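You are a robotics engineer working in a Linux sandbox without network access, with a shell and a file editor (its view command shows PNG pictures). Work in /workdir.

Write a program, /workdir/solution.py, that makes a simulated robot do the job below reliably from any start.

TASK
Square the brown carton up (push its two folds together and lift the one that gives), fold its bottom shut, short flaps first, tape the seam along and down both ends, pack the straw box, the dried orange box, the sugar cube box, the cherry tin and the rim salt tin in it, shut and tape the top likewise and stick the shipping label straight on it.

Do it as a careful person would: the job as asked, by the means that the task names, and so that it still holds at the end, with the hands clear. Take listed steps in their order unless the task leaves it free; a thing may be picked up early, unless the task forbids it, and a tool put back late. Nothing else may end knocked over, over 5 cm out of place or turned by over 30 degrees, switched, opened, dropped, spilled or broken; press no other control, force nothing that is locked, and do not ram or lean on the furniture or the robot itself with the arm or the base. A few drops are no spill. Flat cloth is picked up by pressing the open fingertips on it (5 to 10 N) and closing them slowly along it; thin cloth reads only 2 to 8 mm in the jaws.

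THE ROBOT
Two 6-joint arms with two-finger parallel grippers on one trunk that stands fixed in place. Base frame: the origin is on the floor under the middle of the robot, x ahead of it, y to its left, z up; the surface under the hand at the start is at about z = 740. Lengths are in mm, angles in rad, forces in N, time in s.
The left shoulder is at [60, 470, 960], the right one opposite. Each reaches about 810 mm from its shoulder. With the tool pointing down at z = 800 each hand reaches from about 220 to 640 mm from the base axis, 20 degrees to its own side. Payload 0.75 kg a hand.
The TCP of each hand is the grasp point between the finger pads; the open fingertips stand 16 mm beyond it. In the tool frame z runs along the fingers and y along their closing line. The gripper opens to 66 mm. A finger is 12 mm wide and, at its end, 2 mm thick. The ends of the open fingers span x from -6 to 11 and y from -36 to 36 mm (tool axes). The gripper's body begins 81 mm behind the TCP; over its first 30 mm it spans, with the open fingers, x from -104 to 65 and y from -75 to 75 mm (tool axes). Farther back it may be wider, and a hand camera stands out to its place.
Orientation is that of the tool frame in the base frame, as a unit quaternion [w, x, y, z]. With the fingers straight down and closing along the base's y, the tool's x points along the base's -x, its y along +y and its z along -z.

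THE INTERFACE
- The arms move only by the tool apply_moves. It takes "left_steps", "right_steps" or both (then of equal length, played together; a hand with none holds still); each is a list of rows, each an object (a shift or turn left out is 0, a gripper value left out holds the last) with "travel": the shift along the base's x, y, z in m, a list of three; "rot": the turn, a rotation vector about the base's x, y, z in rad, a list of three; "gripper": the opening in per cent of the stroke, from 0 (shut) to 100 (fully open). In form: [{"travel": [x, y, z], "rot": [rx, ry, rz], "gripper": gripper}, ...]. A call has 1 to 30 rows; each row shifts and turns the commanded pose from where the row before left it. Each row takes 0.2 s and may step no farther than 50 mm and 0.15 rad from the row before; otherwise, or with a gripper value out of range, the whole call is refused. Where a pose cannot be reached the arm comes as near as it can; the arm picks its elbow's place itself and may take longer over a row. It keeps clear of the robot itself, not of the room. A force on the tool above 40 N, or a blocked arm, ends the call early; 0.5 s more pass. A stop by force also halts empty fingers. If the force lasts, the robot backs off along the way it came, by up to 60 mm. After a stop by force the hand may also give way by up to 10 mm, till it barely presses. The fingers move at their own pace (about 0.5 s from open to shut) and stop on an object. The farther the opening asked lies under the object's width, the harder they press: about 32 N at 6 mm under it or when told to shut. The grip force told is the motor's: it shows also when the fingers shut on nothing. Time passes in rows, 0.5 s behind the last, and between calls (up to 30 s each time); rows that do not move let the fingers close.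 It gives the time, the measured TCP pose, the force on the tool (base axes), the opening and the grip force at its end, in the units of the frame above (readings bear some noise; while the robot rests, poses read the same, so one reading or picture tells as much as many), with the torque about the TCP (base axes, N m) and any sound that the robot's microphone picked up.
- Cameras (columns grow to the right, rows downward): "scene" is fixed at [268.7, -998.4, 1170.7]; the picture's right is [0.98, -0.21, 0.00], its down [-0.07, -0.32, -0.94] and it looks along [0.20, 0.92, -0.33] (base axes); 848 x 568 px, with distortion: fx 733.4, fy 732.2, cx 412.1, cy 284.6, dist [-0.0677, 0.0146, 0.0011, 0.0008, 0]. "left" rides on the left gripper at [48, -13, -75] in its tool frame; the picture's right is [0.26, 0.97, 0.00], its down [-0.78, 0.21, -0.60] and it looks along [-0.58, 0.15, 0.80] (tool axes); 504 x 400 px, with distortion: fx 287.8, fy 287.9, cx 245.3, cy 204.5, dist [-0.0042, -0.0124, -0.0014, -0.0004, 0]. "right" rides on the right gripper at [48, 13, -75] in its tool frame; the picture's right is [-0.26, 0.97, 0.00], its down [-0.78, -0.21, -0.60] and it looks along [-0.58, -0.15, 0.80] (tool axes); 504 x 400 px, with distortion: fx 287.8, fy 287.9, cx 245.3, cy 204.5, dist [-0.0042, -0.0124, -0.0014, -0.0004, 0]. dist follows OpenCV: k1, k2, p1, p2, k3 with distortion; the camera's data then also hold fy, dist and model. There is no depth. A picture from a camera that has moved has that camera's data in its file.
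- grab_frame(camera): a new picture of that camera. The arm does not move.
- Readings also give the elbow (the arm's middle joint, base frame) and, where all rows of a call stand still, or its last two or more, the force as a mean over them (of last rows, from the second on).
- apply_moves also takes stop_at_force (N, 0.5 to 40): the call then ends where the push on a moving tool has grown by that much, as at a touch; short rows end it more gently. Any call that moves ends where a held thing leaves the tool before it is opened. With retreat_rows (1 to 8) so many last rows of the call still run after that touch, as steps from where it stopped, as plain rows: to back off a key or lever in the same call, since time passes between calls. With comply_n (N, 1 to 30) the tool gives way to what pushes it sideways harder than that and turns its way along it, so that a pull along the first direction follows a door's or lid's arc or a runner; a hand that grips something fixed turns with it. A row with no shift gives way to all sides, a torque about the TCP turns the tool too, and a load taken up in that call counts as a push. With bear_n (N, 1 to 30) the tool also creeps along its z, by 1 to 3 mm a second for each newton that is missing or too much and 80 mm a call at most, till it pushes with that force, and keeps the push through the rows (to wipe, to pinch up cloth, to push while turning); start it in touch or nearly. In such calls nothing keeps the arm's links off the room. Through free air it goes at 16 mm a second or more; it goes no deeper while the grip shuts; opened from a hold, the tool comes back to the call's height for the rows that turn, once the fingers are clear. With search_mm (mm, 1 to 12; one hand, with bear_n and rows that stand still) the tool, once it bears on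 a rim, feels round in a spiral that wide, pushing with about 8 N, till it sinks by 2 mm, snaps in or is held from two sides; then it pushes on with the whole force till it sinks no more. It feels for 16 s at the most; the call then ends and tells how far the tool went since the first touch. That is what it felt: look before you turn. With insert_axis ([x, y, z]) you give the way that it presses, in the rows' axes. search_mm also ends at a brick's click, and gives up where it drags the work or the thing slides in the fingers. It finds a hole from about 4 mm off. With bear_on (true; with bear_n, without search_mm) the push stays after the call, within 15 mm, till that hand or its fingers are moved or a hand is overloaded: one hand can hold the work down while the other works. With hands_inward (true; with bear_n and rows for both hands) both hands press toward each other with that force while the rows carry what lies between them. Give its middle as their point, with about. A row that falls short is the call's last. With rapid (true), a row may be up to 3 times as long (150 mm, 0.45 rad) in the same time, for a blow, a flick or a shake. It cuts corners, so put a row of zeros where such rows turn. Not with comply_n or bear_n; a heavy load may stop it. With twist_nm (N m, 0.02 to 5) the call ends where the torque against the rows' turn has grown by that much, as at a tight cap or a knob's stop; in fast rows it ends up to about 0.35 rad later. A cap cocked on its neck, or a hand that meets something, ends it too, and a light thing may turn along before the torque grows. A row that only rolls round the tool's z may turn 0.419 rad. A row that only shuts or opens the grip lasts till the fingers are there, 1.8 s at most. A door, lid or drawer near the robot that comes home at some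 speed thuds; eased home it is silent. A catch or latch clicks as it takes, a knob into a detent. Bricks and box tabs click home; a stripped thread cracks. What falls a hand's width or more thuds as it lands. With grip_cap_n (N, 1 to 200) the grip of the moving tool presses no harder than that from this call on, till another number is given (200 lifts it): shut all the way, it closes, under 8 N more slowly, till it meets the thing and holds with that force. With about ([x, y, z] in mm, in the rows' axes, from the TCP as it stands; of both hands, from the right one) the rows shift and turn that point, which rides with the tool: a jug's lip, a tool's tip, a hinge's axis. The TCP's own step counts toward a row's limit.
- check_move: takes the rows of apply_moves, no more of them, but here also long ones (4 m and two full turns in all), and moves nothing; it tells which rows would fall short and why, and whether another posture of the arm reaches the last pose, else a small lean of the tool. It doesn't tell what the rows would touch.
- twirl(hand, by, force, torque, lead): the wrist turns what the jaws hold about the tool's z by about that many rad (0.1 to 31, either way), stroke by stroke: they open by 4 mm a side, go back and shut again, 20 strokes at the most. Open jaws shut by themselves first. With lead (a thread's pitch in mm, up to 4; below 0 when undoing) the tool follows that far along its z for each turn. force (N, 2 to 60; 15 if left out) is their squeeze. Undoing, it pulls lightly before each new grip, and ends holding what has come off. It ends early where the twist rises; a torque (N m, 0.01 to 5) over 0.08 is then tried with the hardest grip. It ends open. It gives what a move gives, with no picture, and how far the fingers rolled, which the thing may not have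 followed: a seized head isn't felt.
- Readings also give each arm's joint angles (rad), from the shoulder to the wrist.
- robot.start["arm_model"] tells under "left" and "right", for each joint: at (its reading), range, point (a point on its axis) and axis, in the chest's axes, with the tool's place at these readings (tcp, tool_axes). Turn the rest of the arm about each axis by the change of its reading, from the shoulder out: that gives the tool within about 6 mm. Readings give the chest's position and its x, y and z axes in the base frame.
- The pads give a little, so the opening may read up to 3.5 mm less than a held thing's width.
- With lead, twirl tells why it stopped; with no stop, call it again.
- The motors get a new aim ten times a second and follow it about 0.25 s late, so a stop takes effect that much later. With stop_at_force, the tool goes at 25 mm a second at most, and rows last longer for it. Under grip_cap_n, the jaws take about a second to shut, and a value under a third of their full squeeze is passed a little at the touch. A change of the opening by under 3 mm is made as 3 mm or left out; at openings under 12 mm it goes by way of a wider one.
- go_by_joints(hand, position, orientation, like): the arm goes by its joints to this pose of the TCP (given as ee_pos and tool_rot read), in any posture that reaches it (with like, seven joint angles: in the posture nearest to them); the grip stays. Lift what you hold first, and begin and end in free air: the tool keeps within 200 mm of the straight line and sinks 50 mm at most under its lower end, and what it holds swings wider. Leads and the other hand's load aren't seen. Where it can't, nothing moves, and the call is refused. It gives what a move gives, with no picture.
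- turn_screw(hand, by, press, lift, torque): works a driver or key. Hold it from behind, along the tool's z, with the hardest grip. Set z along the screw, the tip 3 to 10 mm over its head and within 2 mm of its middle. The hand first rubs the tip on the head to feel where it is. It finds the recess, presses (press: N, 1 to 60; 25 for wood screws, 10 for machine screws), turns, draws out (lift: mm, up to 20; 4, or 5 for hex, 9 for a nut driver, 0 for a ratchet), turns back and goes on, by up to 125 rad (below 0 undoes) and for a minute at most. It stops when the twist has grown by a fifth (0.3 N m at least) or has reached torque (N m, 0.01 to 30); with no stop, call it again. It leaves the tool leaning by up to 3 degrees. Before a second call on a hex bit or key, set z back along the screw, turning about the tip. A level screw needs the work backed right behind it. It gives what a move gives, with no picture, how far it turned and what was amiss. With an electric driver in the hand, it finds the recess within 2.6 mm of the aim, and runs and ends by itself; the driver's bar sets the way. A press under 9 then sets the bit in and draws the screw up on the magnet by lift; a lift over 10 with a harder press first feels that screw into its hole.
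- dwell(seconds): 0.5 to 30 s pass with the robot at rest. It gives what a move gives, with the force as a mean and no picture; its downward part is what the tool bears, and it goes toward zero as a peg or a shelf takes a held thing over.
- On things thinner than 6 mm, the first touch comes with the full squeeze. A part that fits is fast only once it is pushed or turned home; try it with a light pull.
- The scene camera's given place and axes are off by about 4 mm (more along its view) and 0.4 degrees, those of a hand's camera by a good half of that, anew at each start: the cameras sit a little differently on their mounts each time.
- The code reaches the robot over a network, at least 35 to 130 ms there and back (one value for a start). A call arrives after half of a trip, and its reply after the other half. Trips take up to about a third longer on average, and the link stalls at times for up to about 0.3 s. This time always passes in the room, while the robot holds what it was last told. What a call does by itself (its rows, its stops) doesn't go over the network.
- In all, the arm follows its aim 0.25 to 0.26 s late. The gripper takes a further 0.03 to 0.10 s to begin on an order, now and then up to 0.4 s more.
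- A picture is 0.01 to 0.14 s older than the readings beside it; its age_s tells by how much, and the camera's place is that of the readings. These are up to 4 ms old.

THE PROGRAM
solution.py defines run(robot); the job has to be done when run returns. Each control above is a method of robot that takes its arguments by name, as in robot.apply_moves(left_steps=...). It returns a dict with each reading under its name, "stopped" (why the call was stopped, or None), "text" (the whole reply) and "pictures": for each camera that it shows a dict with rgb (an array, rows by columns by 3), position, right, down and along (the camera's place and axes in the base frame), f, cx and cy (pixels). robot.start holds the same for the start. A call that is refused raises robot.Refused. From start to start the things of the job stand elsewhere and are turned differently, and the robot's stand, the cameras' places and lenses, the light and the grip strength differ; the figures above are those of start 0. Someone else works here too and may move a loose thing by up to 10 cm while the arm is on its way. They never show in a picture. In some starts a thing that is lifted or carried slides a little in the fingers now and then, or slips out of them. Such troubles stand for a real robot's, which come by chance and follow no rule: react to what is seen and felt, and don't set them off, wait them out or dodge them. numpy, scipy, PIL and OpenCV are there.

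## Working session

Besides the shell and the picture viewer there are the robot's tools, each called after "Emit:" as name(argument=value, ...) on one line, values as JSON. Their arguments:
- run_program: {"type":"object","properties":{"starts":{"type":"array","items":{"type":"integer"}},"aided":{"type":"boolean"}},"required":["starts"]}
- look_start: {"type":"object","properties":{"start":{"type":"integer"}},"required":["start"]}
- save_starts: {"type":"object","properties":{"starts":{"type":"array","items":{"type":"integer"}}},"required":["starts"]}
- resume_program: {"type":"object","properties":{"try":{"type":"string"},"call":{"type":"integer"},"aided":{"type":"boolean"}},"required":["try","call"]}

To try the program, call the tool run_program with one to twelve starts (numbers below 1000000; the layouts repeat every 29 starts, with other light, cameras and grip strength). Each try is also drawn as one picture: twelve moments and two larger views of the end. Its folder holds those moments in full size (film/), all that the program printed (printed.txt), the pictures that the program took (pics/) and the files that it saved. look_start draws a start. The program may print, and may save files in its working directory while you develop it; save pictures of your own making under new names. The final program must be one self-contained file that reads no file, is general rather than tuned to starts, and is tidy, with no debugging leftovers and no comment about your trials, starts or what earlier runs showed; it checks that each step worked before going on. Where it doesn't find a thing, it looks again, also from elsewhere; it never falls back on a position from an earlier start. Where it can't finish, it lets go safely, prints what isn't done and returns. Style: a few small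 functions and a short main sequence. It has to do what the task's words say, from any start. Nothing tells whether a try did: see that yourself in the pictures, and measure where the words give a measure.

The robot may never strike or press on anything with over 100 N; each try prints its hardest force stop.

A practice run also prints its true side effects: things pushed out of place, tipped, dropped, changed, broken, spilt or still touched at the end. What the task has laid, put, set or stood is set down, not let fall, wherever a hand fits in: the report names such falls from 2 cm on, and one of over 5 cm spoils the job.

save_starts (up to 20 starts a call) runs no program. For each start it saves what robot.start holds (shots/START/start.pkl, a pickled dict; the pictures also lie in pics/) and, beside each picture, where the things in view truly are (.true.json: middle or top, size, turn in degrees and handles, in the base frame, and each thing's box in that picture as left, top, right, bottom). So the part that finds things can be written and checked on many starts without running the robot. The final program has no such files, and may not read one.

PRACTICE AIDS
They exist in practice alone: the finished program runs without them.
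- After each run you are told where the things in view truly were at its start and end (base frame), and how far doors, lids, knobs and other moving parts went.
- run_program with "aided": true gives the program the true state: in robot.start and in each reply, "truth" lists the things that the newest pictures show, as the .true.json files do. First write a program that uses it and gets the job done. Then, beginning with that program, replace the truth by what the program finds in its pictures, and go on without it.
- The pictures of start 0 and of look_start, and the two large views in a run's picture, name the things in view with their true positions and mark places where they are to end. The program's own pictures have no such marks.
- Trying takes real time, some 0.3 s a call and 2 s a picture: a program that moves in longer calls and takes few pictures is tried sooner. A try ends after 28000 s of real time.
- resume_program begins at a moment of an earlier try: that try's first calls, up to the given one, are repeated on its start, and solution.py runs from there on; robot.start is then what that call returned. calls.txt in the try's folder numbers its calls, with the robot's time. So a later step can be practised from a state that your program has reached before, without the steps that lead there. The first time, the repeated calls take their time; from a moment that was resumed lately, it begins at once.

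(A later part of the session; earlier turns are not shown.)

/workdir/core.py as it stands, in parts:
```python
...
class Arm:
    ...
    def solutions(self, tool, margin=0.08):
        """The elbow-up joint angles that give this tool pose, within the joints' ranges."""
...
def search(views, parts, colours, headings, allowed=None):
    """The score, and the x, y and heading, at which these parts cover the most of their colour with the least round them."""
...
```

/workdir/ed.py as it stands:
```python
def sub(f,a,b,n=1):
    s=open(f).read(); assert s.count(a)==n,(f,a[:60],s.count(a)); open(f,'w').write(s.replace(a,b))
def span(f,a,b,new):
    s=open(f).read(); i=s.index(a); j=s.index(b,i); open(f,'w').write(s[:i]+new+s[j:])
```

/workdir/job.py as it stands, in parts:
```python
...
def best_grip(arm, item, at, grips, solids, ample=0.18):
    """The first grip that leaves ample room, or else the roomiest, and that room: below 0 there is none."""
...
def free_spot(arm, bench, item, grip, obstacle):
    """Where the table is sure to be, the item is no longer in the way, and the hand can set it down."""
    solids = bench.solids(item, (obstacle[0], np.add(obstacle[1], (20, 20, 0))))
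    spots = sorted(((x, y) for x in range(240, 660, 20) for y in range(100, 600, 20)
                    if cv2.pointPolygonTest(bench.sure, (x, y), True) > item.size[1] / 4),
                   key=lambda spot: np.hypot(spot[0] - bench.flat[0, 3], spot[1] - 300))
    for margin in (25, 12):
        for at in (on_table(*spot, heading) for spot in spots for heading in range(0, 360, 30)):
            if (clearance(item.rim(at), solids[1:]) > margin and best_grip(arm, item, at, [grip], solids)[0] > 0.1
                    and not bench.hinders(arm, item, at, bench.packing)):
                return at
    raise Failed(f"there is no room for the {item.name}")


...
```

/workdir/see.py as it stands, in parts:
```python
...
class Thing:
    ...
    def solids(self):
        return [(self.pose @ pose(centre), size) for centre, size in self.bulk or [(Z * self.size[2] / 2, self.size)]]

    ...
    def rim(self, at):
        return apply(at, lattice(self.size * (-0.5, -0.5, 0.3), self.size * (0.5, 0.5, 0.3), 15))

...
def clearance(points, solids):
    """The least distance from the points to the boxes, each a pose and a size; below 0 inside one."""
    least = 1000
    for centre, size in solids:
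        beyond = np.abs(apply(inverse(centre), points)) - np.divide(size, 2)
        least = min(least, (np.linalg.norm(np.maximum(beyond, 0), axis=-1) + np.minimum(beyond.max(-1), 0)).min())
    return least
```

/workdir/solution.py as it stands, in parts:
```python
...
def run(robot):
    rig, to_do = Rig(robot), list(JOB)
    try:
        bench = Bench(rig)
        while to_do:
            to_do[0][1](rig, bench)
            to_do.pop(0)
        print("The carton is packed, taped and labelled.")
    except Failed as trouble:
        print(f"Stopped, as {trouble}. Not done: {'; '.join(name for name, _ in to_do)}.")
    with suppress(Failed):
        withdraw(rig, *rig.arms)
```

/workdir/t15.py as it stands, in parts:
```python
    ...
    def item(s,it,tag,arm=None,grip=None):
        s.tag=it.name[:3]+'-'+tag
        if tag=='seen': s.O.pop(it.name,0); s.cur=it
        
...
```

View /workdir/v/m.png

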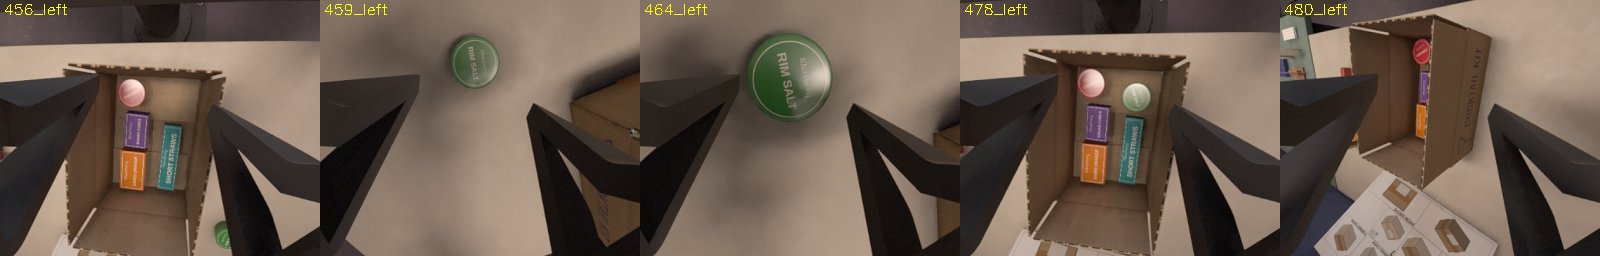

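```bash
cd /workdir && sed -n 1,150p steps.py; OMP_NUM_THREADS=1 python3 t67.py
```

```text
from see import *
from contextlib import suppress
from itertools import product


# ---------------------------------------------------------------- squaring the carton and standing it up

def pusher(contact, push, lean, up=Z):
    """The fingers side by side, their tips at contact, leaning from -up towards push."""
    axes = axes_from(push * sin(lean) - up * cos(lean), x=push * cos(lean) + up * sin(lean))
    return pose(contact, axes) @ pose((-np.interp(lean, (80, 100), (8.6, -1.2)), 0, -16))


def at_left_fold(arm, fold, square, press, lift=0, lean=24):
    """The shut fingers against the left fold, or so much higher on the wall."""
    contact = apply(fold, (0, -press, lift + np.interp(square, (10, 25, 45), (4, 6, 9))))
    push = min(bearing(-fold[:3, 1]), bearing(contact - arm.shoulder) - 30)
    return pusher(contact, level(push), lean + np.interp(square, (60, 85), (0, 5)))


def at_right_fold(fold, square, press, hover=10, deepest=40):
    """One fingertip behind the right fold, the other finger over the carton."""
    tilt = np.interp(square, (15, 45, 85, 120), (20, 30, 30, 22))
    below = min(STROKE * sin(tilt) - BOARD - hover, np.interp(square, (6, 60), (0.5, 40)), deepest)
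    corner = vec(0, -LENGTH - WIDTH * cos(square) - BOARD * sin(square), BOARD + WIDTH * sin(square))
    tip = corner + vec(0, press + below * min(cos(square) / sin(square), 0.25), -below)
    swivel, pitch = np.interp(square, (45, 85), (-45, -35)), np.interp(square, (45, 85, 120), (10, 5, -20))
    axes = turn(Z, swivel) @ turn(X, tilt) @ turn(Y, pitch) @ turn(X, 180)
    return fold @ pose(tip, axes) @ pose((1.2, -STROKE / 2, -16))


def on_top(contact, push, lean):
    """The fingertips side by side on a level face, leaning towards push."""
    return pose(contact, axes_from(push * sin(lean) - Z * cos(lean), x=-push)) @ pose((-8.6, 0, -16))


def both(rig, pairs, **options):
    return rig.move(dict(zip(rig.arms, zip(*pairs))), **options)


def lying(square):
    """The carton's middle, from its left fold on the table."""
    return pose((0, -LENGTH / 2 - WIDTH / 2 * cos(square), BOARD + WIDTH / 2 * sin(square)), LYING)


def fold_way(rig, fold, first):
    """Where the left fold is to be at each angle: it slides just so far that both hands reach."""
    def slid(square, by):
        return fold @ pose(-Y * by * np.interp(cos(square), (cos(85), cos(np.clip(first, 35, 80))), (1, 0)))

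    slide = min(range(0, 171, 10), key=lambda by: max(stretch(rig.left, at_left_fold(rig.left, slid(85, by), 85, 0)),
                                                      stretch(rig.right, at_right_fold(slid(85, by), 135, 0)), 572))
    return lambda square: slid(square, slide)


def feel_down(rig, arm, tool, force=7):
    """Come down in small steps till the tool presses on something. Returns how far above the given pose its goal then is."""
    rig.go(arm, shifted(tool, Z * 6), speed=30)
    free = rig.force(arm)[2]
    for height in np.arange(4, -12, -1.7):
        rig.go(arm, shifted(tool, Z * height))
        if rig.force(arm)[2] > free + force:
            break
    return height


def reach_folds(rig, fold, first, room):
    """Bring the hands beside the folds. The right one comes from over the carton, as the gun lies close to it."""
    left, right = rig.arms
    way = [(at_left_fold(left, fold, first, -gap, lift),
            shifted(at_right_fold(fold, first, press if first < 20 else -12), Z * up))
           for gap, lift, press, up in ((10, 26, 20, 18), (4, 16, min(room, 6) - 22, 12), (0, 12, -12, 2))]
    above(rig, dict(zip(rig.arms, way[0])), 120, {left: 0, right: STROKE})
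    both(rig, way[:1])
    both(rig, way[1:], speed=40)
    rig.settle(left, right, tolerance=1.5)


def break_open(rig, fold, attempt):
    """Push the flat carton's folds together, lift the right one till the creases have given, and let it sink back.

    It gives only to a push in line with its creases, so the left fingertips stand on the table.
    The right fingertip lodges in the fold's notch, and comes free only when the carton rests."""
    left, right = rig.arms
    across, force, higher_by = fold(0)[:3, 1], min(18 + 1.5 * attempt, 22), (0, 1.5, -1.5)[attempt % 3]

    def hands(square, press=0, lift=0):
        return (at_left_fold(left, fold(square), square, press, table + lift + np.interp(square, (10, 25), (0, 3))),
                shifted(at_right_fold(fold(square), square, press, deepest=12), Z * higher_by))

    def squeeze(force):
        return {left: -across * 0.9 * force, right: across * force}

    table = feel_down(rig, left, at_left_fold(left, fold(0), 2, 0))
    both(rig, [hands(2)], speed=40); rig.angles(f'down {table}')
    rig.bear(squeeze(force), 5)
    both(rig, map(hands, (6, 10)), speed=25)
    both(rig, map(hands, (15, 20, 25)), speed=50, loads=squeeze(0.7 * force)); rig.angles('25')
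    both(rig, map(hands, (30, 35)), speed=70, loads=squeeze(10)); rig.angles('35'); rig.show(); print('apart', across @ (left.tool - left.goal - right.tool + right.goal)[:3, 3])
    if abs(across @ (left.tool - left.goal - right.tool + right.goal)[:3, 3]) > 11.5:
        both(rig, [hands(square, lift=6) for square in (25, 10, 4)], speed=70, loads=squeeze(0))
        raise Failed("the carton's folds did not give")
    both(rig, [hands(40, 2), hands(45, 3)], speed=70, loads=squeeze(0))
    both(rig, [hands(square, 3) for square in range(50, 86, 5)], speed=70); rig.angles('85'); rig.show('', right)
    rig.call("dwell", seconds=2)
    rig.go(right, *(at_right_fold(fold(85), square, -2, deepest=9) for square in range(80, 39, -5)), speed=70); rig.angles('back')
    both(rig, [(at_left_fold(left, fold(85), 45, -8, 6), at_right_fold(fold(85), 42, -12, 40))], speed=50)


def overbend(rig, fold, first):
    """Push the half open carton so far past square that it springs back to it."""
    left, right = rig.arms
    end = fold(85)
    both(rig, [(at_left_fold(left, fold(a), a, 3 * (a > first)), at_right_fold(fold(a), a, 3 * (a > first)))
               for a in np.linspace(first, 85, 9)], speed=70); rig.angles('85'); rig.show('', right)
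    rig.go(right, at_right_fold(end, 85, 2, -7), speed=40)
    rig.go(left, at_left_fold(left, end, 85, -7, 4), at_left_fold(left, end, 85, 0, 45, 44), speed=60)
    both(rig, [(at_left_fold(left, end, a, 50 * cos(a) - 2, 45, 44), at_right_fold(end, a, 3, -7))
               for a in range(90, 106, 5)], speed=50); rig.angles('105')
    rig.go(left, shifted(left.goal, end[:3, 1] * 130 + Z * 100))
    rig.go(right, *(at_right_fold(end, a, 0, -7) for a in range(110, 136, 5)), speed=70); rig.angles('135'); rig.show('', right)
    rig.call("dwell", seconds=11)
    rig.go(right, *(at_right_fold(end, a, -2, -3) for a in range(130, 89, -5)), speed=70)
    rig.go(right, at_right_fold(end, 90, -10, 60), speed=40)


def open_further(rig, carton, first, attempt, gun):
    """Take the carton from flat to half open, or from there to square. Returns where it should then be."""
    left, right = rig.arms

    def room(fold):
        return clearance(hand_at(at_right_fold(fold(0), first, -12), STROKE), gun.solids())

    def merit(fold):
        return min(0.2, (room(fold) + 5) / 75, ease(right, [at_right_fold(fold(a), a, 0) for a in (first, 45, 85, 135)]),
                   ease(left, [at_left_fold(left, fold(a), a, 0) for a in (first, 45, 85)]))

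    fold = carton @ inverse(lying(first))
    ways = {along: fold_way(rig, fold @ pose((along, 5, TABLE - fold[2, 3])), first) for along in (0, -15, 15, -30)}
    along, fold = max(ways.items(), key=lambda way: merit(way[1]))
    reach_folds(rig, fold(0), first, room(fold))
    if first < 20:
        break_open(rig, fold, attempt)
    else:
        overbend(rig, fold, first)
    above(rig, {arm: arm.goal for arm in rig.arms}, 60)
    return fold(85) @ pose(-X * along) @ lying(42 if first < 20 else 90)


def on_wall(carton, normal, up, lean, gap=0, at=(0, 0, 0)):
taping (np.float64(415.0), -70, 60) 0.25
(np.float64(415.0), -30, 3) (np.float64(415.0), -70, 60) (np.float64(415.0), np.float64(30.45478048328181), 85)
722 182 room 0.114 stretch [465, 539, 568, 564, 567, 584] z [ 0.65 -0.45 -0.61] clear 4.6 hinders True passage 153
   spot [540. 220. 740.]
726 182 room 0.102 stretch [469, 543, 572, 568, 570, 588] z [ 0.65 -0.45 -0.61] clear 4.6 hinders True passage 157
    (np.float64(0.102), np.float64(0.114), np.float64(0.114), [0.65, -0.45, -0.61], [0.33, 0.89, -0.31])
    (np.float64(0.09), np.float64(0.114), np.float64(0.114), [0.77, -0.2, -0.61], [0.0, 0.95, -0.31])
    (np.float64(0.086), np.float64(0.041), np.float64(0.077), [0.77, -0.2, -0.61], [-0.0, -0.95, 0.31])
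    (np.float64(0.082), np.float64(0.077), np.float64(0.077), [0.79, -0.08, -0.61], [-0.33, -0.89, -0.31])
    (np.float64(0.079), np.float64(-0.359), np.float64(0.229), [0.59, -0.49, -0.64], [-0.64, -0.77, 0.0])
    (np.float64(0.071), np.float64(0.114), np.float64(0.114), [0.79, -0.08, -0.61], [0.33, 0.89, 0.31])
    (np.float64(0.069), np.float64(0.374), np.float64(0.374), [0.59, -0.49, -0.64], [0.64, 0.77, 0.0])
    (np.float64(0.05), np.float64(0.114), np.float64(0.114), [0.56, -0.56, -0.61], [0.82, 0.48, 0.31])
    (np.float64(0.049), np.float64(-0.002), np.float64(0.077), [0.56, -0.56, -0.61], [-0.82, -0.48, -0.31])
    (np.float64(0.033), np.float64(0.125), np.float64(0.229), [0.77, -0.0, -0.64], [-0.0, -1.0, 0.0])
    (np.float64(0.022), np.float64(0.374), np.float64(0.374), [0.77, 0.0, -0.64], [0.0, 1.0, 0.0])
    (np.float64(0.018), np.float64(0.11), np.float64(0.11), [0.57, -0.25, -0.78], [-0.0, -0.95, 0.31])
    (np.float64(0.01), np.float64(0.09), np.float64(0.11), [0.6, -0.17, -0.78], [-0.61, -0.73, -0.31])
   spot [540. 220. 740.]
730 182 room 0.086 stretch [469, 544, 574, 569, 572, 589] z [ 0.77 -0.2  -0.61] clear 4.6 hinders True passage 161
   spot [400. 220. 740.]
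740 182 room 0.048 stretch [477, 553, 583, 578, 581, 592] z [ 0.77 -0.2  -0.61] clear 4.6 hinders True passage 171
   spot [400. 220. 740.]
750 150 room -1 stretch [769, 759, 757, 592, 592, 592] z [ 0. -0. -1.] clear 16.0 hinders True passage 175
   spot [540. 220. 740.]
760 250 room 0.077 stretch [469, 545, 575, 570, 572, 589] z [ 0.71 -0.34 -0.61] clear 3.1 hinders True passage 216
   there is no room for the rim salt tin
```

```bash
cd /workdir && grep -n "def \(ease\|lifting\|higher\|easiest\|stretch\|above\|swept\|item_grip\|yaws\|seek\|look_at\)" *.py | grep -v "^final\|^solution\|_1[0-9][0-9]\|_[0-9][0-9]" ; python3 - <<'E'
import re
for f in ('see.py','steps.py'):
    s=open(f).read()
    for n in 'ease lifting higher easiest stretch above swept item_grip yaws seek look_at'.split():
        m=re.search(r'^def '+n+r'\(.*?(?=^\S)',s,re.S|re.M)
        if m: print('#',f); print(m.group(0).rstrip()); print()
E
grep -n "solutions(\|solve(" core.py see.py steps.py job.py
```

```text
e4.py:34:sub('see.py','''def look_at(rig, arm, x, y):''','''def picture(rig, arm, target, offsets, **options):
e4.py:39:def look_at(rig, arm, x, y):''')
see.py:131:def look_at(rig, arm, x, y):
see.py:138:def seek(rig, thing, tumbled=False):
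see.py:290:def stretch(arm, tool):
see.py:294:def ease(arm, poses):
see.py:307:def easiest(arm, ways, enough=0.3):
see.py:312:def higher(arm, tool, height, reach=592):
see_old.py:112:def stretch(arm, tool):
see_old.py:116:def ease(arm, poses):
see_old.py:129:def easiest(arm, ways, enough=0.3):
see_old.py:134:def higher(arm, tool, height):
steps.py:225:def above(rig, tools, height=120, grips=None):
steps.py:517:def item_grip(item, pitch, tilt=0):
steps.py:526:def lifting(arm, tool):
steps.py:531:def yaws(item):
steps.py:535:def swept(arm, item, way):
steps_old.py:119:def above(rig, tools, height=120, grips=None):
steps_old.py:401:def item_grip(item, pitch, tilt=0):
steps_old.py:416:def yaws(item):
steps_old.py:420:def swept(arm, item, way):
# see.py
def ease(arm, poses):
    """How far (rad, or dm of reach) the arm stays from its limits on the way through these poses."""
    margin, last = 1, None
    for tool in poses:
        found = [q for q in arm.solutions(tool, 0) if q[4] > 0]
        if not found or last is not None and np.abs(found[0] - last).max() > 2:
            return -1
        last = found[0]
        margin = min(margin, (605 - stretch(arm, tool)) / 100, last[4] - 0.1,
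                     *(last - arm.offset - LOW), *(HIGH - last + arm.offset))
    return margin

# see.py
def higher(arm, tool, height, reach=592):
    """So much higher, and nearer to the shoulder where the arm would not reach."""
    out = apply(tool, -Z * HAND) + Z * height - arm.shoulder
    excess = np.linalg.norm(out[:2]) - np.sqrt(max(reach ** 2 - out[2] ** 2, 0))
    return shifted(tool, Z * height - unit(out * (1, 1, 0)) * max(excess, 0))

# see.py
def easiest(arm, ways, enough=0.3):
    """The first of these lists of poses that the arm follows with ease, or else the easiest."""
    return max(ways, key=lambda poses: min(enough, ease(arm, poses)))

# see.py
def stretch(arm, tool):
    return np.linalg.norm(apply(tool, -Z * HAND) - arm.shoulder)

# see.py
def seek(rig, thing, tumbled=False):
    """Look straight at the thing, from where it was last seen or else from where it shows on its side of the table."""
    arm, last = rig.left if thing.span[1] > 0 else rig.right, thing.pose
    for spot in None, (450, 330), (580, 150), (600, 450), (350, 520), (330, 200), (560, -50), (350, -50):
        if spot:
            thing.pose, thing.floor, tumbled = None, 0, True
            thing.find([look_at(rig, arm, spot[0], spot[1] * arm.side)], True)
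        views = []
        for by in [] if thing.pose is None else [(0, 0), (-45, 30), (-45, -30)]:
            views.append(look_at(rig, arm, *thing.pose[:2, 3] + by))
            expected = thing.pose
            if thing.find(views[-2:], tumbled) and gap(expected, thing.pose)[0] < 40:
                return
    thing.pose = last
    raise Failed(f"the {thing.name} was not found")

# see.py
def look_at(rig, arm, x, y):
    """A picture of this place on the table, from over the carton's height."""
    target = vec(x, y, TABLE)
    back = (arm.shoulder + X * 150 - target) * (1, 1, 0)
    return picture(rig, arm, target, [back * share + Z * 380 for share in np.arange(0.1, 1, 0.1)])

# steps.py
def lifting(arm, tool):
    """The poses by which the hand comes to a grasp, and lifts what it took higher than the carton."""
    return [tool @ pose(-Z * 130), tool @ pose(-Z * 35), tool, *(higher(arm, tool, height) for height in (50, 130, 225))]

# steps.py
def above(rig, tools, height=120, grips=None):
    rig.swing({arm: arm.solve(higher(arm, tool, height)) for arm, tool in tools.items()}, grips)

# steps.py
def swept(arm, item, way):
    """Points of the hand along its way, and of the forearm at the grasp."""
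    wrist = apply(way[2], -Z * HAND)
    forearm = wrist - Z * 25 + np.outer((50, 100, 150), unit(arm.shoulder + Z * 100 - wrist))
    return np.vstack([hand_at(tool, opening(item)) for tool in way[:5]] + [forearm])

# steps.py
def item_grip(item, pitch, tilt=0):
    """The pads on the item's sides, the hand leaning towards its camera by pitch and sideways by tilt."""
    return pose(Z * (item.size[2] - 10), turn(X, tilt) @ turn(Y, pitch) @ turn(X, 180)) @ pose((-3.5, 0, -8))

# steps.py
def yaws(item):
    return range(0, 360, 20) if item.round else (0, 180)

core.py:147:    def solutions(self, tool, margin=0.08):
core.py:165:    def solve(self, tool, near=None):
core.py:167:        found = self.solutions(tool)
core.py:296:                    tracks[arm].append(arm.solve(between(start, end, (i + 1) / count), tracks[arm][-1]))
core.py:647:    return arm.solve(pose((290, 440 * arm.side, 1100), turn(Z, -20 * arm.side) @ DOWN))
core.py:661:            found += [q for q in arm.solutions(tool, 0.35) if q[4] > 0.35 and abs(q[3]) < 1.5 and abs(q[5]) < 2]
core.py:671:    rig.swing({arm: arm.solve(tool)})
see.py:122:                return arm.solve(tool)
see.py:298:        found = [q for q in arm.solutions(tool, 0) if q[4] > 0]
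steps.py:226:    rig.swing({arm: arm.solve(higher(arm, tool, height)) for arm, tool in tools.items()}, grips)
steps.py:395:    start, end = bearing(tool[:3, 1]) + 90, 57 + 180 * np.sign(arm.solve(tool)[5])
steps.py:430:    rig.swing({arm: arm.solve(shifted(high[-1], Z * over_flaps), arm.q)}, speed=120)
```

```bash
cd /workdir && sed -n 150,230p runs/116_start232/calls.txt | cut -c1-170; cat t15.py
```

```text
150 257.3 s apply_moves
151 259.9 s apply_moves
152 260.0 s grab_frame
153 262.9 s apply_moves
154 264.7 s apply_moves
155 264.8 s grab_frame
156 266.8 s apply_moves
157 267.6 s apply_moves
158 267.7 s grab_frame
159 268.6 s apply_moves
160 271.2 s apply_moves
161 272.0 s apply_moves
162 273.0 s apply_moves
163 275.0 s go_by_joints
164 275.8 s go_by_joints
165 276.6 s apply_moves
166 279.2 s apply_moves
167 279.3 s grab_frame
168 282.3 s apply_moves
169 284.1 s apply_moves
170 284.2 s grab_frame
171 286.2 s apply_moves
172 287.0 s apply_moves
173 287.7 s apply_moves
174 288.5 s apply_moves
175 288.6 s grab_frame
176 289.6 s apply_moves
177 292.2 s apply_moves
178 292.9 s apply_moves
179 293.9 s apply_moves
180 295.9 s go_by_joints
181 296.8 s go_by_joints
182 297.6 s apply_moves
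183 300.2 s apply_moves
184 300.3 s grab_frame
185 303.2 s apply_moves
186 305.0 s apply_moves
187 305.1 s grab_frame
188 307.2 s apply_moves
189 308.1 s apply_moves
190 308.9 s apply_moves
191 309.7 s apply_moves
192 309.8 s grab_frame
193 310.8 s apply_moves
194 313.4 s apply_moves
195 314.2 s apply_moves
196 315.2 s apply_moves
197 317.2 s go_by_joints
198 318.0 s go_by_joints
199 318.8 s apply_moves
from fake import *
import job,see
from job import *
def stub(g):
    def find(s,views,t=0): s.dbg=0,0,0; s.pose=on_table(*s.pose[:2,3],bearing(s.pose[:3,0]),s.floor); return True
    Thing.find=find
    Fake.look=lambda s,arm=None:None
    def item(s,it,tag,arm=None,grip=None):
        s.tag=it.name[:3]+'-'+tag
        if tag=='seen': s.O.pop(it.name,0); s.cur=it
        
    Fake.item=item; Fake.where=Fake.tp=lambda *a:0; Fake.lab=lambda s,t:setattr(s,'tag','lab-'+t); Fake.heard=property(lambda s:'rip'*9,lambda s,v:0); job.has_gun=lambda rig:True; Fake.dbg=0
    Fake.gun=lambda s,t:(setattr(s,'tag','gun-'+t),s.skip.update(('roll','handle','nose')) if t!='let go' else s.skip.clear())
    def mark(s,n): s.tag='after-'+n
    Fake.mark=mark
    Fake.width=lambda s,arm:22 if not hasattr(s,'cur') or s.cur.name=='tape gun' else s.cur.size[1]
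    def loc(rig,guess,upper=(0,0,0,0),arms=None,squares=(90,)):
        arms=arms or rig.arms; t=rig.tag; rig.tag='locate'
        for back,aside in((60,230),(130,120))[:3-len(arms)]:
            rig.swing({arm: aim_camera(arm, guess[:3, 3], [(-back - more, (aside + more) * arm.side, 330) for more in (0, 50, 100)]) for arm in arms})
        rig.tag='after-locate-'+t
        return guess,squares[0],upper
    import see
    def lat(rig,e,p,d):
        rig.swing({rig.left: aim_camera(rig.left, e[:3, 3], [(-130,110,230) + vec(-0.6, 1, 0) * more for more in (0, 40, 80)])}); return e
    def ins(rig,carton,item):
        target = apply(carton, (item.slot[0], 0, 0)); back = unit((rig.left.shoulder - target) * (1, 1, 0))
        rig.swing({rig.left: aim_camera(rig.left, target, [back * by + Z * 330 for by in range(40, 200, 30)])}); return True
    def bs(rig,carton):
        rig.tag='bare'; look_down(rig,rig.arms,carton)
        for arm in rig.right,rig.left:
            offsets = [turn(Z, -aslant) @ carton[:3, 0] * arm.side * 230 + Z * 200 for aslant in (50, 57, 64, 71)]
            rig.swing({arm: aim_camera(arm, apply(carton, (arm.side*123.6,0,ON_BOTTOM-21)), offsets, (0, 90))}); park(rig,arm)
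        return 0,0,0
    job.stayed=lambda *a:True; job.bare_stretches=bs; job.label_at=lat; job.shows_inside=ins; job.persist=lambda n,step,rec:step(0)
    import steps; job.locate=loc; steps.gun_in_hand=job.gun_in_hand=lambda rig:pose((-52,-16,-4),turn(Y,-47)@turn(X,180))
def whole(g):
    stub(g); b=Bench.__new__(Bench); b.items,b.gun,b.label,b.flat=things_of(g.i); b.plan(g); b.gun_home=b.gun.pose
    make_room(g,b); erect(g,b); close_end(g,b); turn_upright(g,b)
    fill(g,b); close_end(g,b); g.O['box']=(b.carton,(247,177,105)); g.skip.add('label'); stick_label(g,b)
def one(i):
    import io,contextlib
    with contextlib.redirect_stdout(io.StringIO()): return check(whole,[i],6,True)
if __name__=='__main__':
    import multiprocessing as mp; B={}
    for b in mp.Pool(2).map(one,[int(a) for a in sys.argv[1:]] or range(29),1):
        for k,v in b.items(): B.setdefault(k,[]).extend(v)
    for k,v in B.items():
        if 'carton' not in k and 'handle/take' not in k and 'arms/fold_long' not in k: print('  ',k,' '.join(v[:12]),f'(+{len(v)-12})' if len(v)>12 else '')
```

```bash
cd /workdir && sed -n 108,130p see.py && python3 - <<'E'
from ed import sub
sub('core.py','def solutions(self, tool, margin=0.08):','def solutions(self, tool, margin=0.05):')
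sub('job.py','''            if (clearance(item.rim(at), solids[1:]) > margin and best_grip(arm, item, at, [grip], solids)[0] > 0.1''','''            if (clearance(item.rim(at), solids) > margin and best_grip(arm, item, at, [grip], solids)[0] > 0.1''')
sub('job.py','''    solids = bench.solids(item, (obstacle[0], np.add(obstacle[1], (20, 20, 0))))
''','''    solids = bench.solids(item, (obstacle[0], np.add(obstacle[1], (20, 20, 0))))[1:]      # the grip already clears the table
''')
E
OMP_NUM_THREADS=1 python3 t67.py | grep -v "np.float64(0"; (time OMP_NUM_THREADS=1 OPENBLAS_NUM_THREADS=1 python3 t15.py | grep -v l-box) 2>&1 | cut -c1-220
```

```text
def shipping_label(flat):
    """It lies on its feeder, well to the right of the flat carton and of the leaflet behind that."""
    span, bulk = (flat[1, 3] - 640, flat[1, 3] - 280, 700), [((12, 0, 38), (138, 100, 76))]
    return Thing("shipping label", [block(Z * 75, LABEL)], paper, range(-60, 61, 5), span, bulk)


def aim_camera(arm, target, offsets, rolls=(0, -45, 45)):
    """Joint angles that show the target from the first of these offsets that the arm reaches."""
    for offset in offsets:
        for roll in rolls:
            tool = viewpoint(arm, target + offset, target, level(roll * arm.side))
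            if ease(arm, [tool]) > 0.15:
                return arm.solve(tool)
    raise Failed(f"the {arm.name} camera cannot be aimed at {np.round(target)}")


def picture(rig, arm, target, offsets, **options):
    rig.swing({arm: aim_camera(arm, target, offsets, **options)}, {arm: STROKE})
    return rig.look(arm)


taping (np.float64(415.0), -70, 60) 0.25
(np.float64(415.0), -30, 3) (np.float64(415.0), -70, 60) (np.float64(415.0), np.float64(30.45478048328181), 85)
722 182 room 0.114 stretch [465, 539, 568, 564, 567, 584] z [ 0.65 -0.45 -0.61] clear 4.6 hinders True passage 153
   spot [540. 220. 740.]
726 182 room 0.102 stretch [469, 543, 572, 568, 570, 588] z [ 0.65 -0.45 -0.61] clear 4.6 hinders True passage 157
   spot [540. 220. 740.]
730 182 room 0.086 stretch [469, 544, 574, 569, 572, 589] z [ 0.77 -0.2  -0.61] clear 4.6 hinders True passage 161
   spot [400. 220. 740.]
740 182 room 0.048 stretch [477, 553, 583, 578, 581, 592] z [ 0.77 -0.2  -0.61] clear 4.6 hinders True passage 171
   spot [400. 220. 740.]
750 150 room -1 stretch [769, 759, 757, 592, 592, 592] z [ 0. -0. -1.] clear 16.0 hinders True passage 175
   spot [540. 220. 740.]
760 250 room 0.077 stretch [469, 545, 575, 570, 572, 589] z [ 0.71 -0.34 -0.61] clear 3.1 hinders True passage 216
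   spot [320. 240. 740.]
   l-range/approach@che-left 0:6 
   l-range/pick_up@rim-gripped 0:6 
   l-jointstep/approach@dri-seen 6:5 
   l-jointstep/pick_up@dri-gripped 6:2 
   l-leaflet/pick_up@rim-seen 10:0 
   l-leaflet/approach@sug-seen 11:-0 
   l-leaflet/pick_up@sug-gripped 11:-2 
   r-roll/reach_folds@after-locate-after-cleared 11:-21 
   r-roll/break_open@after-locate-after-cleared 11:-13 
   l-cherry tin/overbend@85 14:5 
   r-leaflet/approach@sug-seen 19:3 
   r-leaflet/pick_up@sug-seen 19:-2 
   r-handle/reach_folds@after-locate-after-cleared 21:-9 
   r-handle/break_open@after-locate-after-cleared 21:-7 
   l-leaflet/pick_up@sug-seen 22:4 27:2 
   l-reach/approach@che-left 26:5 

real	1m0.836s
user	1m58.376s
sys	0m0.092s
```

```bash
cd /workdir && python3 merge.py && cp final.py solution.py && diff final_116.py solution.py
```

```text
2148 lines; longest 125 ; semicolons: []
157c157
<     def solutions(self, tool, margin=0.08):
---
>     def solutions(self, tool, margin=0.05):
1777c1777
<     solids = bench.solids(item, (obstacle[0], np.add(obstacle[1], (20, 20, 0))))
---
>     solids = bench.solids(item, (obstacle[0], np.add(obstacle[1], (20, 20, 0))))[1:]      # the grip already clears the table
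1783c1783
<             if (clearance(item.rim(at), solids[1:]) > margin and best_grip(arm, item, at, [grip], solids)[0] > 0.1
---
>             if (clearance(item.rim(at), solids) > margin and best_grip(arm, item, at, [grip], solids)[0] > 0.1
```

Emit:
run_program(starts=[232,261])

```text
start 232: the program ran to its end; ended at 1206 s after 710 calls; force stops 0; side effects: none; picture: runs/117_start232/film.png
truly, at the start (base frame, mm): brown carton middle [475.0, 35.0, 742.0], turned -90.0 degrees; straw box middle [310.0, 156.0, 753.0], turned -89.0 degrees; brown carton inside top [430.0, 35.0, 828.0], turned -90.0 degrees; dried orange box middle [402.0, 339.0, 757.0], turned -90.0 degrees; sugar cube box middle [507.0, 465.0, 755.0], turned -127.0 degrees; cherry tin middle [587.0, 300.0, 760.0], turned 159.0 degrees; rim salt tin middle [646.0, 207.0, 754.0], turned -94.0 degrees; shipping label middle [565.0, -505.0, 815.0], turned -90.0 degrees; brown carton back bottom flap middle [381.0, -135.0, 752.0], turned to 0.0 degrees (shut 90.0, open 0.0); brown carton front bottom flap middle [381.0, 35.0, 742.0], turned to 0.0 degrees (shut 90.0, open 0.0); brown carton left bottom flap middle [385.0, 70.0, 749.0], turned to 0.0 degrees (shut 90.0, open 0.0); brown carton back wall middle [475.0, -135.0, 752.0], turned to 178.0 degrees (shut 90.0, open 0.0); brown carton left wall middle [475.0, 70.0, 749.0], turned to 2.0 degrees (shut 90.0, open 0.0); brown carton left top flap middle [565.0, 70.0, 749.0], turned to 0.0 degrees (shut 90.0, open 0.0); brown carton back top flap middle [569.0, -135.0, 752.0], turned to 0.0 degrees (shut 90.0, open 0.0); brown carton front top flap middle [569.0, 35.0, 742.0], turned to 0.0 degrees (shut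 90.0, open 0.0)
truly, at the end (base frame, mm): brown carton middle [374.0, -151.0, 792.0], turned 148.0 degrees; shipping label middle [380.0, -97.0, 845.0], turned 56.0 degrees; red tape gun middle [521.0, -370.0, 769.0], turned -6.0 degrees; brown carton front top flap middle [397.0, -114.0, 843.0], turned to 90.2 degrees (shut 90.0, open 0.0); grooved post middle [343.0, -765.0, 797.0], turned 0.0 degrees; label feeder middle [591.0, -505.0, 777.0], turned -90.0 degrees
truly, parts that move: brown carton back bottom flap turns from 90 (shut) to 0 (open) degrees: 0 at the start, -1.5 to 90.3 on the way, 90 at the end; brown carton front bottom flap turns from 90 (shut) to 0 (open) degrees: 0 at the start, -1.5 to 90.3 on the way, 90 at the end; brown carton left bottom flap turns from 90 (shut) to 0 (open) degrees: 0 at the start, 0 to 127.5 on the way, 89.7 at the end; brown carton back wall turns from 90 (shut) to 0 (open) degrees: 178 at the start, 45 to 178 on the way, 92.3 at the end; brown carton left wall turns from 90 (shut) to 0 (open) degrees: 2 at the start, 2 to 135 on the way, 87.7 at the end; brown carton left top flap turns from 90 (shut) to 0 (open) degrees: 0 at the start, -0.4 to 130.9 on the way, 89.9 at the end; brown carton back top flap turns from 90 (shut) to 0 (open) degrees: 0 at the start, -0.7 to 90.3 on the way, 90 at the end; brown carton front top flap turns from 90 (shut) to 0 (open) degrees: 0 at the start, 0 to 90.3 on the way, 90.2 at the end
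The carton is packed, taped and labelled.

start 261: the program ran to its end; ended at 1223 s after 745 calls; force stops 0; side effects: none; picture: runs/117_start261/film.png
truly, at the start (base frame, mm): brown carton middle [475.0, 35.0, 742.0], turned -90.0 degrees; straw box middle [310.0, 156.0, 753.0], turned -89.0 degrees; brown carton inside top [430.0, 35.0, 828.0], turned -90.0 degrees; dried orange box middle [402.0, 339.0, 757.0], turned -90.0 degrees; sugar cube box middle [507.0, 465.0, 755.0], turned -127.0 degrees; cherry tin middle [587.0, 300.0, 760.0], turned 159.0 degrees; rim salt tin middle [646.0, 207.0, 754.0], turned -94.0 degrees; shipping label middle [565.0, -505.0, 815.0], turned -90.0 degrees; brown carton back bottom flap middle [381.0, -135.0, 752.0], turned to 0.0 degrees (shut 90.0, open 0.0); brown carton right bottom flap middle [385.0, -170.0, 745.0], turned to -0.0 degrees (shut 90.0, open 0.0); brown carton front bottom flap middle [381.0, 35.0, 742.0], turned to 0.0 degrees (shut 90.0, open 0.0); brown carton left bottom flap middle [385.0, 70.0, 749.0], turned to 0.0 degrees (shut 90.0, open 0.0); brown carton back wall middle [475.0, -135.0, 752.0], turned to 178.0 degrees (shut 90.0, open 0.0); brown carton right wall middle [475.0, -170.0, 745.0], turned to 2.0 degrees (shut 90.0, open 0.0); brown carton left wall middle [475.0, 70.0, 749.0], turned to 2.0 degrees (shut 90.0, open 0.0); brown carton left top flap middle [565.0, 70.0, 749.0], turned to 0.0 degrees (shut 90.0, open 0.0)
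truly, at the end (base frame, mm): brown carton middle [375.0, -148.0, 792.0], turned 149.0 degrees; shipping label middle [379.0, -95.0, 845.0], turned 58.0 degrees; red tape gun middle [522.0, -374.0, 769.0], turned -5.0 degrees; brown carton front top flap middle [398.0, -111.0, 843.0], turned to 90.2 degrees (shut 90.0, open 0.0); grooved post middle [343.0, -765.0, 797.0], turned 0.0 degrees; label feeder middle [591.0, -505.0, 777.0], turned -90.0 degrees
truly, parts that move: brown carton back bottom flap turns from 90 (shut) to 0 (open) degrees: 0 at the start, -0.5 to 90.3 on the way, 90 at the end; brown carton right bottom flap turns from 90 (shut) to 0 (open) degrees: -0 at the start, -0 to 130.4 on the way, 89.7 at the end; brown carton front bottom flap turns from 90 (shut) to 0 (open) degrees: 0 at the start, -0.5 to 90.3 on the way, 90 at the end; brown carton left bottom flap turns from 90 (shut) to 0 (open) degrees: 0 at the start, 0 to 128.1 on the way, 89.7 at the end; brown carton back wall turns from 90 (shut) to 0 (open) degrees: 178 at the start, 45 to 178 on the way, 92.3 at the end; brown carton right wall turns from 90 (shut) to 0 (open) degrees: 2 at the start, 2 to 135 on the way, 87.7 at the end; brown carton left wall turns from 90 (shut) to 0 (open) degrees: 2 at the start, 2 to 135 on the way, 87.7 at the end; brown carton left top flap turns from 90 (shut) to 0 (open) degrees: 0 at the start, -1.8 to 129.3 on the way, 89.9 at the end
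Trying again, as the carton's folds did not give.
The carton is packed, taped and labelled.
```

```bash
cd /workdir; uptime; tail -3 runs/116_start232/calls.txt; ls -la --time-style=full-iso runs/117_start232 | head; ps aux --sort=-%cpu | head -5 | cut -c1-150
```

```text
 21:40:11 up 20:32,  0 users,  load average: 0.03, 0.06, 0.08
197 317.2 s go_by_joints
198 318.0 s go_by_joints
199 318.8 s apply_moves
total 1376
drwxr-xr-x   4 agent agent    4096 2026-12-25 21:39:43.383720062 +0000 .
drwxr-xr-x 220 agent agent   12288 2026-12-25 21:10:20.535799230 +0000 ..
-rw-r--r--   1 agent agent   16887 1970-01-01 00:00:00.000000000 +0000 calls.txt
drwxr-xr-x   2 agent agent    4096 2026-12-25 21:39:43.307720066 +0000 film
-rw-r--r--   1 agent agent 1248561 1970-01-01 00:00:00.000000000 +0000 film.png
drwxr-xr-x   2 agent agent   12288 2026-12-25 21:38:36.997697565 +0000 pics
-rw-r--r--   1 agent agent      42 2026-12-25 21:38:37.067723040 +0000 printed.txt
-rw-r--r--   1 agent agent   98335 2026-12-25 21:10:20.545714474 +0000 solution.py
USER       PID %CPU %MEM    VSZ   RSS TTY      STAT START   TIME COMMAND
root     18201  1.1  0.0      0     0 ?        I    19:18   1:34 [kdamond.0]
root         1  0.6  0.3  69328 16028 ?        S<Ll 01:07   8:30 /process_api --firecracker-init --addr 0.0.0.0:2024 --max-ws-buffer-size 32768 --bloc
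root     18551  0.0  0.0      0     0 ?        I    20:16   0:02 [kworker/1:2-virtio_vsock]
```

```bash
cd /workdir && cp solution.py final_117.py && sed 's/rig, to_do = Rig(robot), list(JOB)/rig, to_do = Rig(robot), list(JOB[:1])/' final_117.py > solution.py && diff final_117.py solution.py
```

```text
2137c2137
<     rig, to_do = Rig(robot), list(JOB)
---
>     rig, to_do = Rig(robot), list(JOB[:1])
```

Emit:
resume_program(try="116_start232", call=199)

```text
start 232: the program ran to its end; ended at 532 s after 125 calls; force stops 0; side effects: none; picture: runs/118_start232/film.png
truly, at the start (base frame, mm): brown carton middle [475.0, 35.0, 742.0], turned -90.0 degrees; straw box middle [310.0, 156.0, 753.0], turned -89.0 degrees; brown carton inside top [430.0, 35.0, 828.0], turned -90.0 degrees; dried orange box middle [402.0, 339.0, 757.0], turned -90.0 degrees; sugar cube box middle [507.0, 465.0, 755.0], turned -127.0 degrees; cherry tin middle [587.0, 300.0, 760.0], turned 159.0 degrees; rim salt tin middle [646.0, 207.0, 754.0], turned -94.0 degrees; shipping label middle [565.0, -505.0, 815.0], turned -90.0 degrees; brown carton back bottom flap middle [381.0, -135.0, 752.0], turned to 0.0 degrees (shut 90.0, open 0.0); brown carton front bottom flap middle [381.0, 35.0, 742.0], turned to 0.0 degrees (shut 90.0, open 0.0); brown carton left bottom flap middle [385.0, 70.0, 749.0], turned to 0.0 degrees (shut 90.0, open 0.0); brown carton back wall middle [475.0, -135.0, 752.0], turned to 178.0 degrees (shut 90.0, open 0.0); brown carton left wall middle [475.0, 70.0, 749.0], turned to 2.0 degrees (shut 90.0, open 0.0); brown carton left top flap middle [565.0, 70.0, 749.0], turned to 0.0 degrees (shut 90.0, open 0.0); brown carton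 back top flap middle [569.0, -135.0, 752.0], turned to 0.0 degrees (shut 90.0, open 0.0); brown carton front top flap middle [569.0, 35.0, 742.0], turned to 0.0 degrees (shut 90.0, open 0.0)
truly, at the end (base frame, mm): brown carton middle [475.0, 35.0, 742.0], turned -90.0 degrees; straw box middle [473.0, 300.0, 753.0], turned 92.0 degrees; brown carton inside top [430.0, 35.0, 828.0], turned -90.0 degrees; dried orange box middle [402.0, 339.0, 757.0], turned -90.0 degrees; sugar cube box middle [507.0, 465.0, 755.0], turned -127.0 degrees; cherry tin middle [587.0, 300.0, 760.0], turned 159.0 degrees; rim salt tin middle [394.0, 236.0, 754.0], turned -4.0 degrees; shipping label middle [565.0, -505.0, 815.0], turned -90.0 degrees; red tape gun middle [514.0, -363.0, 769.0], turned 5.0 degrees; grooved post middle [343.0, -765.0, 797.0], turned 0.0 degrees
truly, parts that move: brown carton back bottom flap turns from 90 (shut) to 0 (open) degrees: 0 at the start, 0 to 0 on the way, 0 at the end; brown carton front bottom flap turns from 90 (shut) to 0 (open) degrees: 0 at the start, 0 to 0 on the way, 0 at the end; brown carton left bottom flap turns from 90 (shut) to 0 (open) degrees: 0 at the start, 0 to 0 on the way, 0 at the end; brown carton back wall turns from 90 (shut) to 0 (open) degrees: 178 at the start, 178 to 178 on the way, 178 at the end; brown carton left wall turns from 90 (shut) to 0 (open) degrees: 2 at the start, 2 to 2 on the way, 2 at the end; brown carton left top flap turns from 90 (shut) to 0 (open) degrees: 0 at the start, 0 to 0 on the way, 0 at the end; brown carton back top flap turns from 90 (shut) to 0 (open) degrees: 0 at the start, 0 to 0 on the way, 0 at the end; brown carton front top flap turns from 90 (shut) to 0 (open)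 degrees: 0 at the start, 0 to 0 on the way, 0 at the end
The carton is packed, taped and labelled.
```

```bash
cd /workdir && cp final_117.py solution.py; ls runs | tail -3
```

```text
117_start232
117_start261
118_start232
```

```bash
cd /workdir && cmp solution.py final_117.py && cmp solution.py final.py && echo restored && for f in core see steps job; do cp $f.py ${f}_117.py; done
```

```text
restored
```

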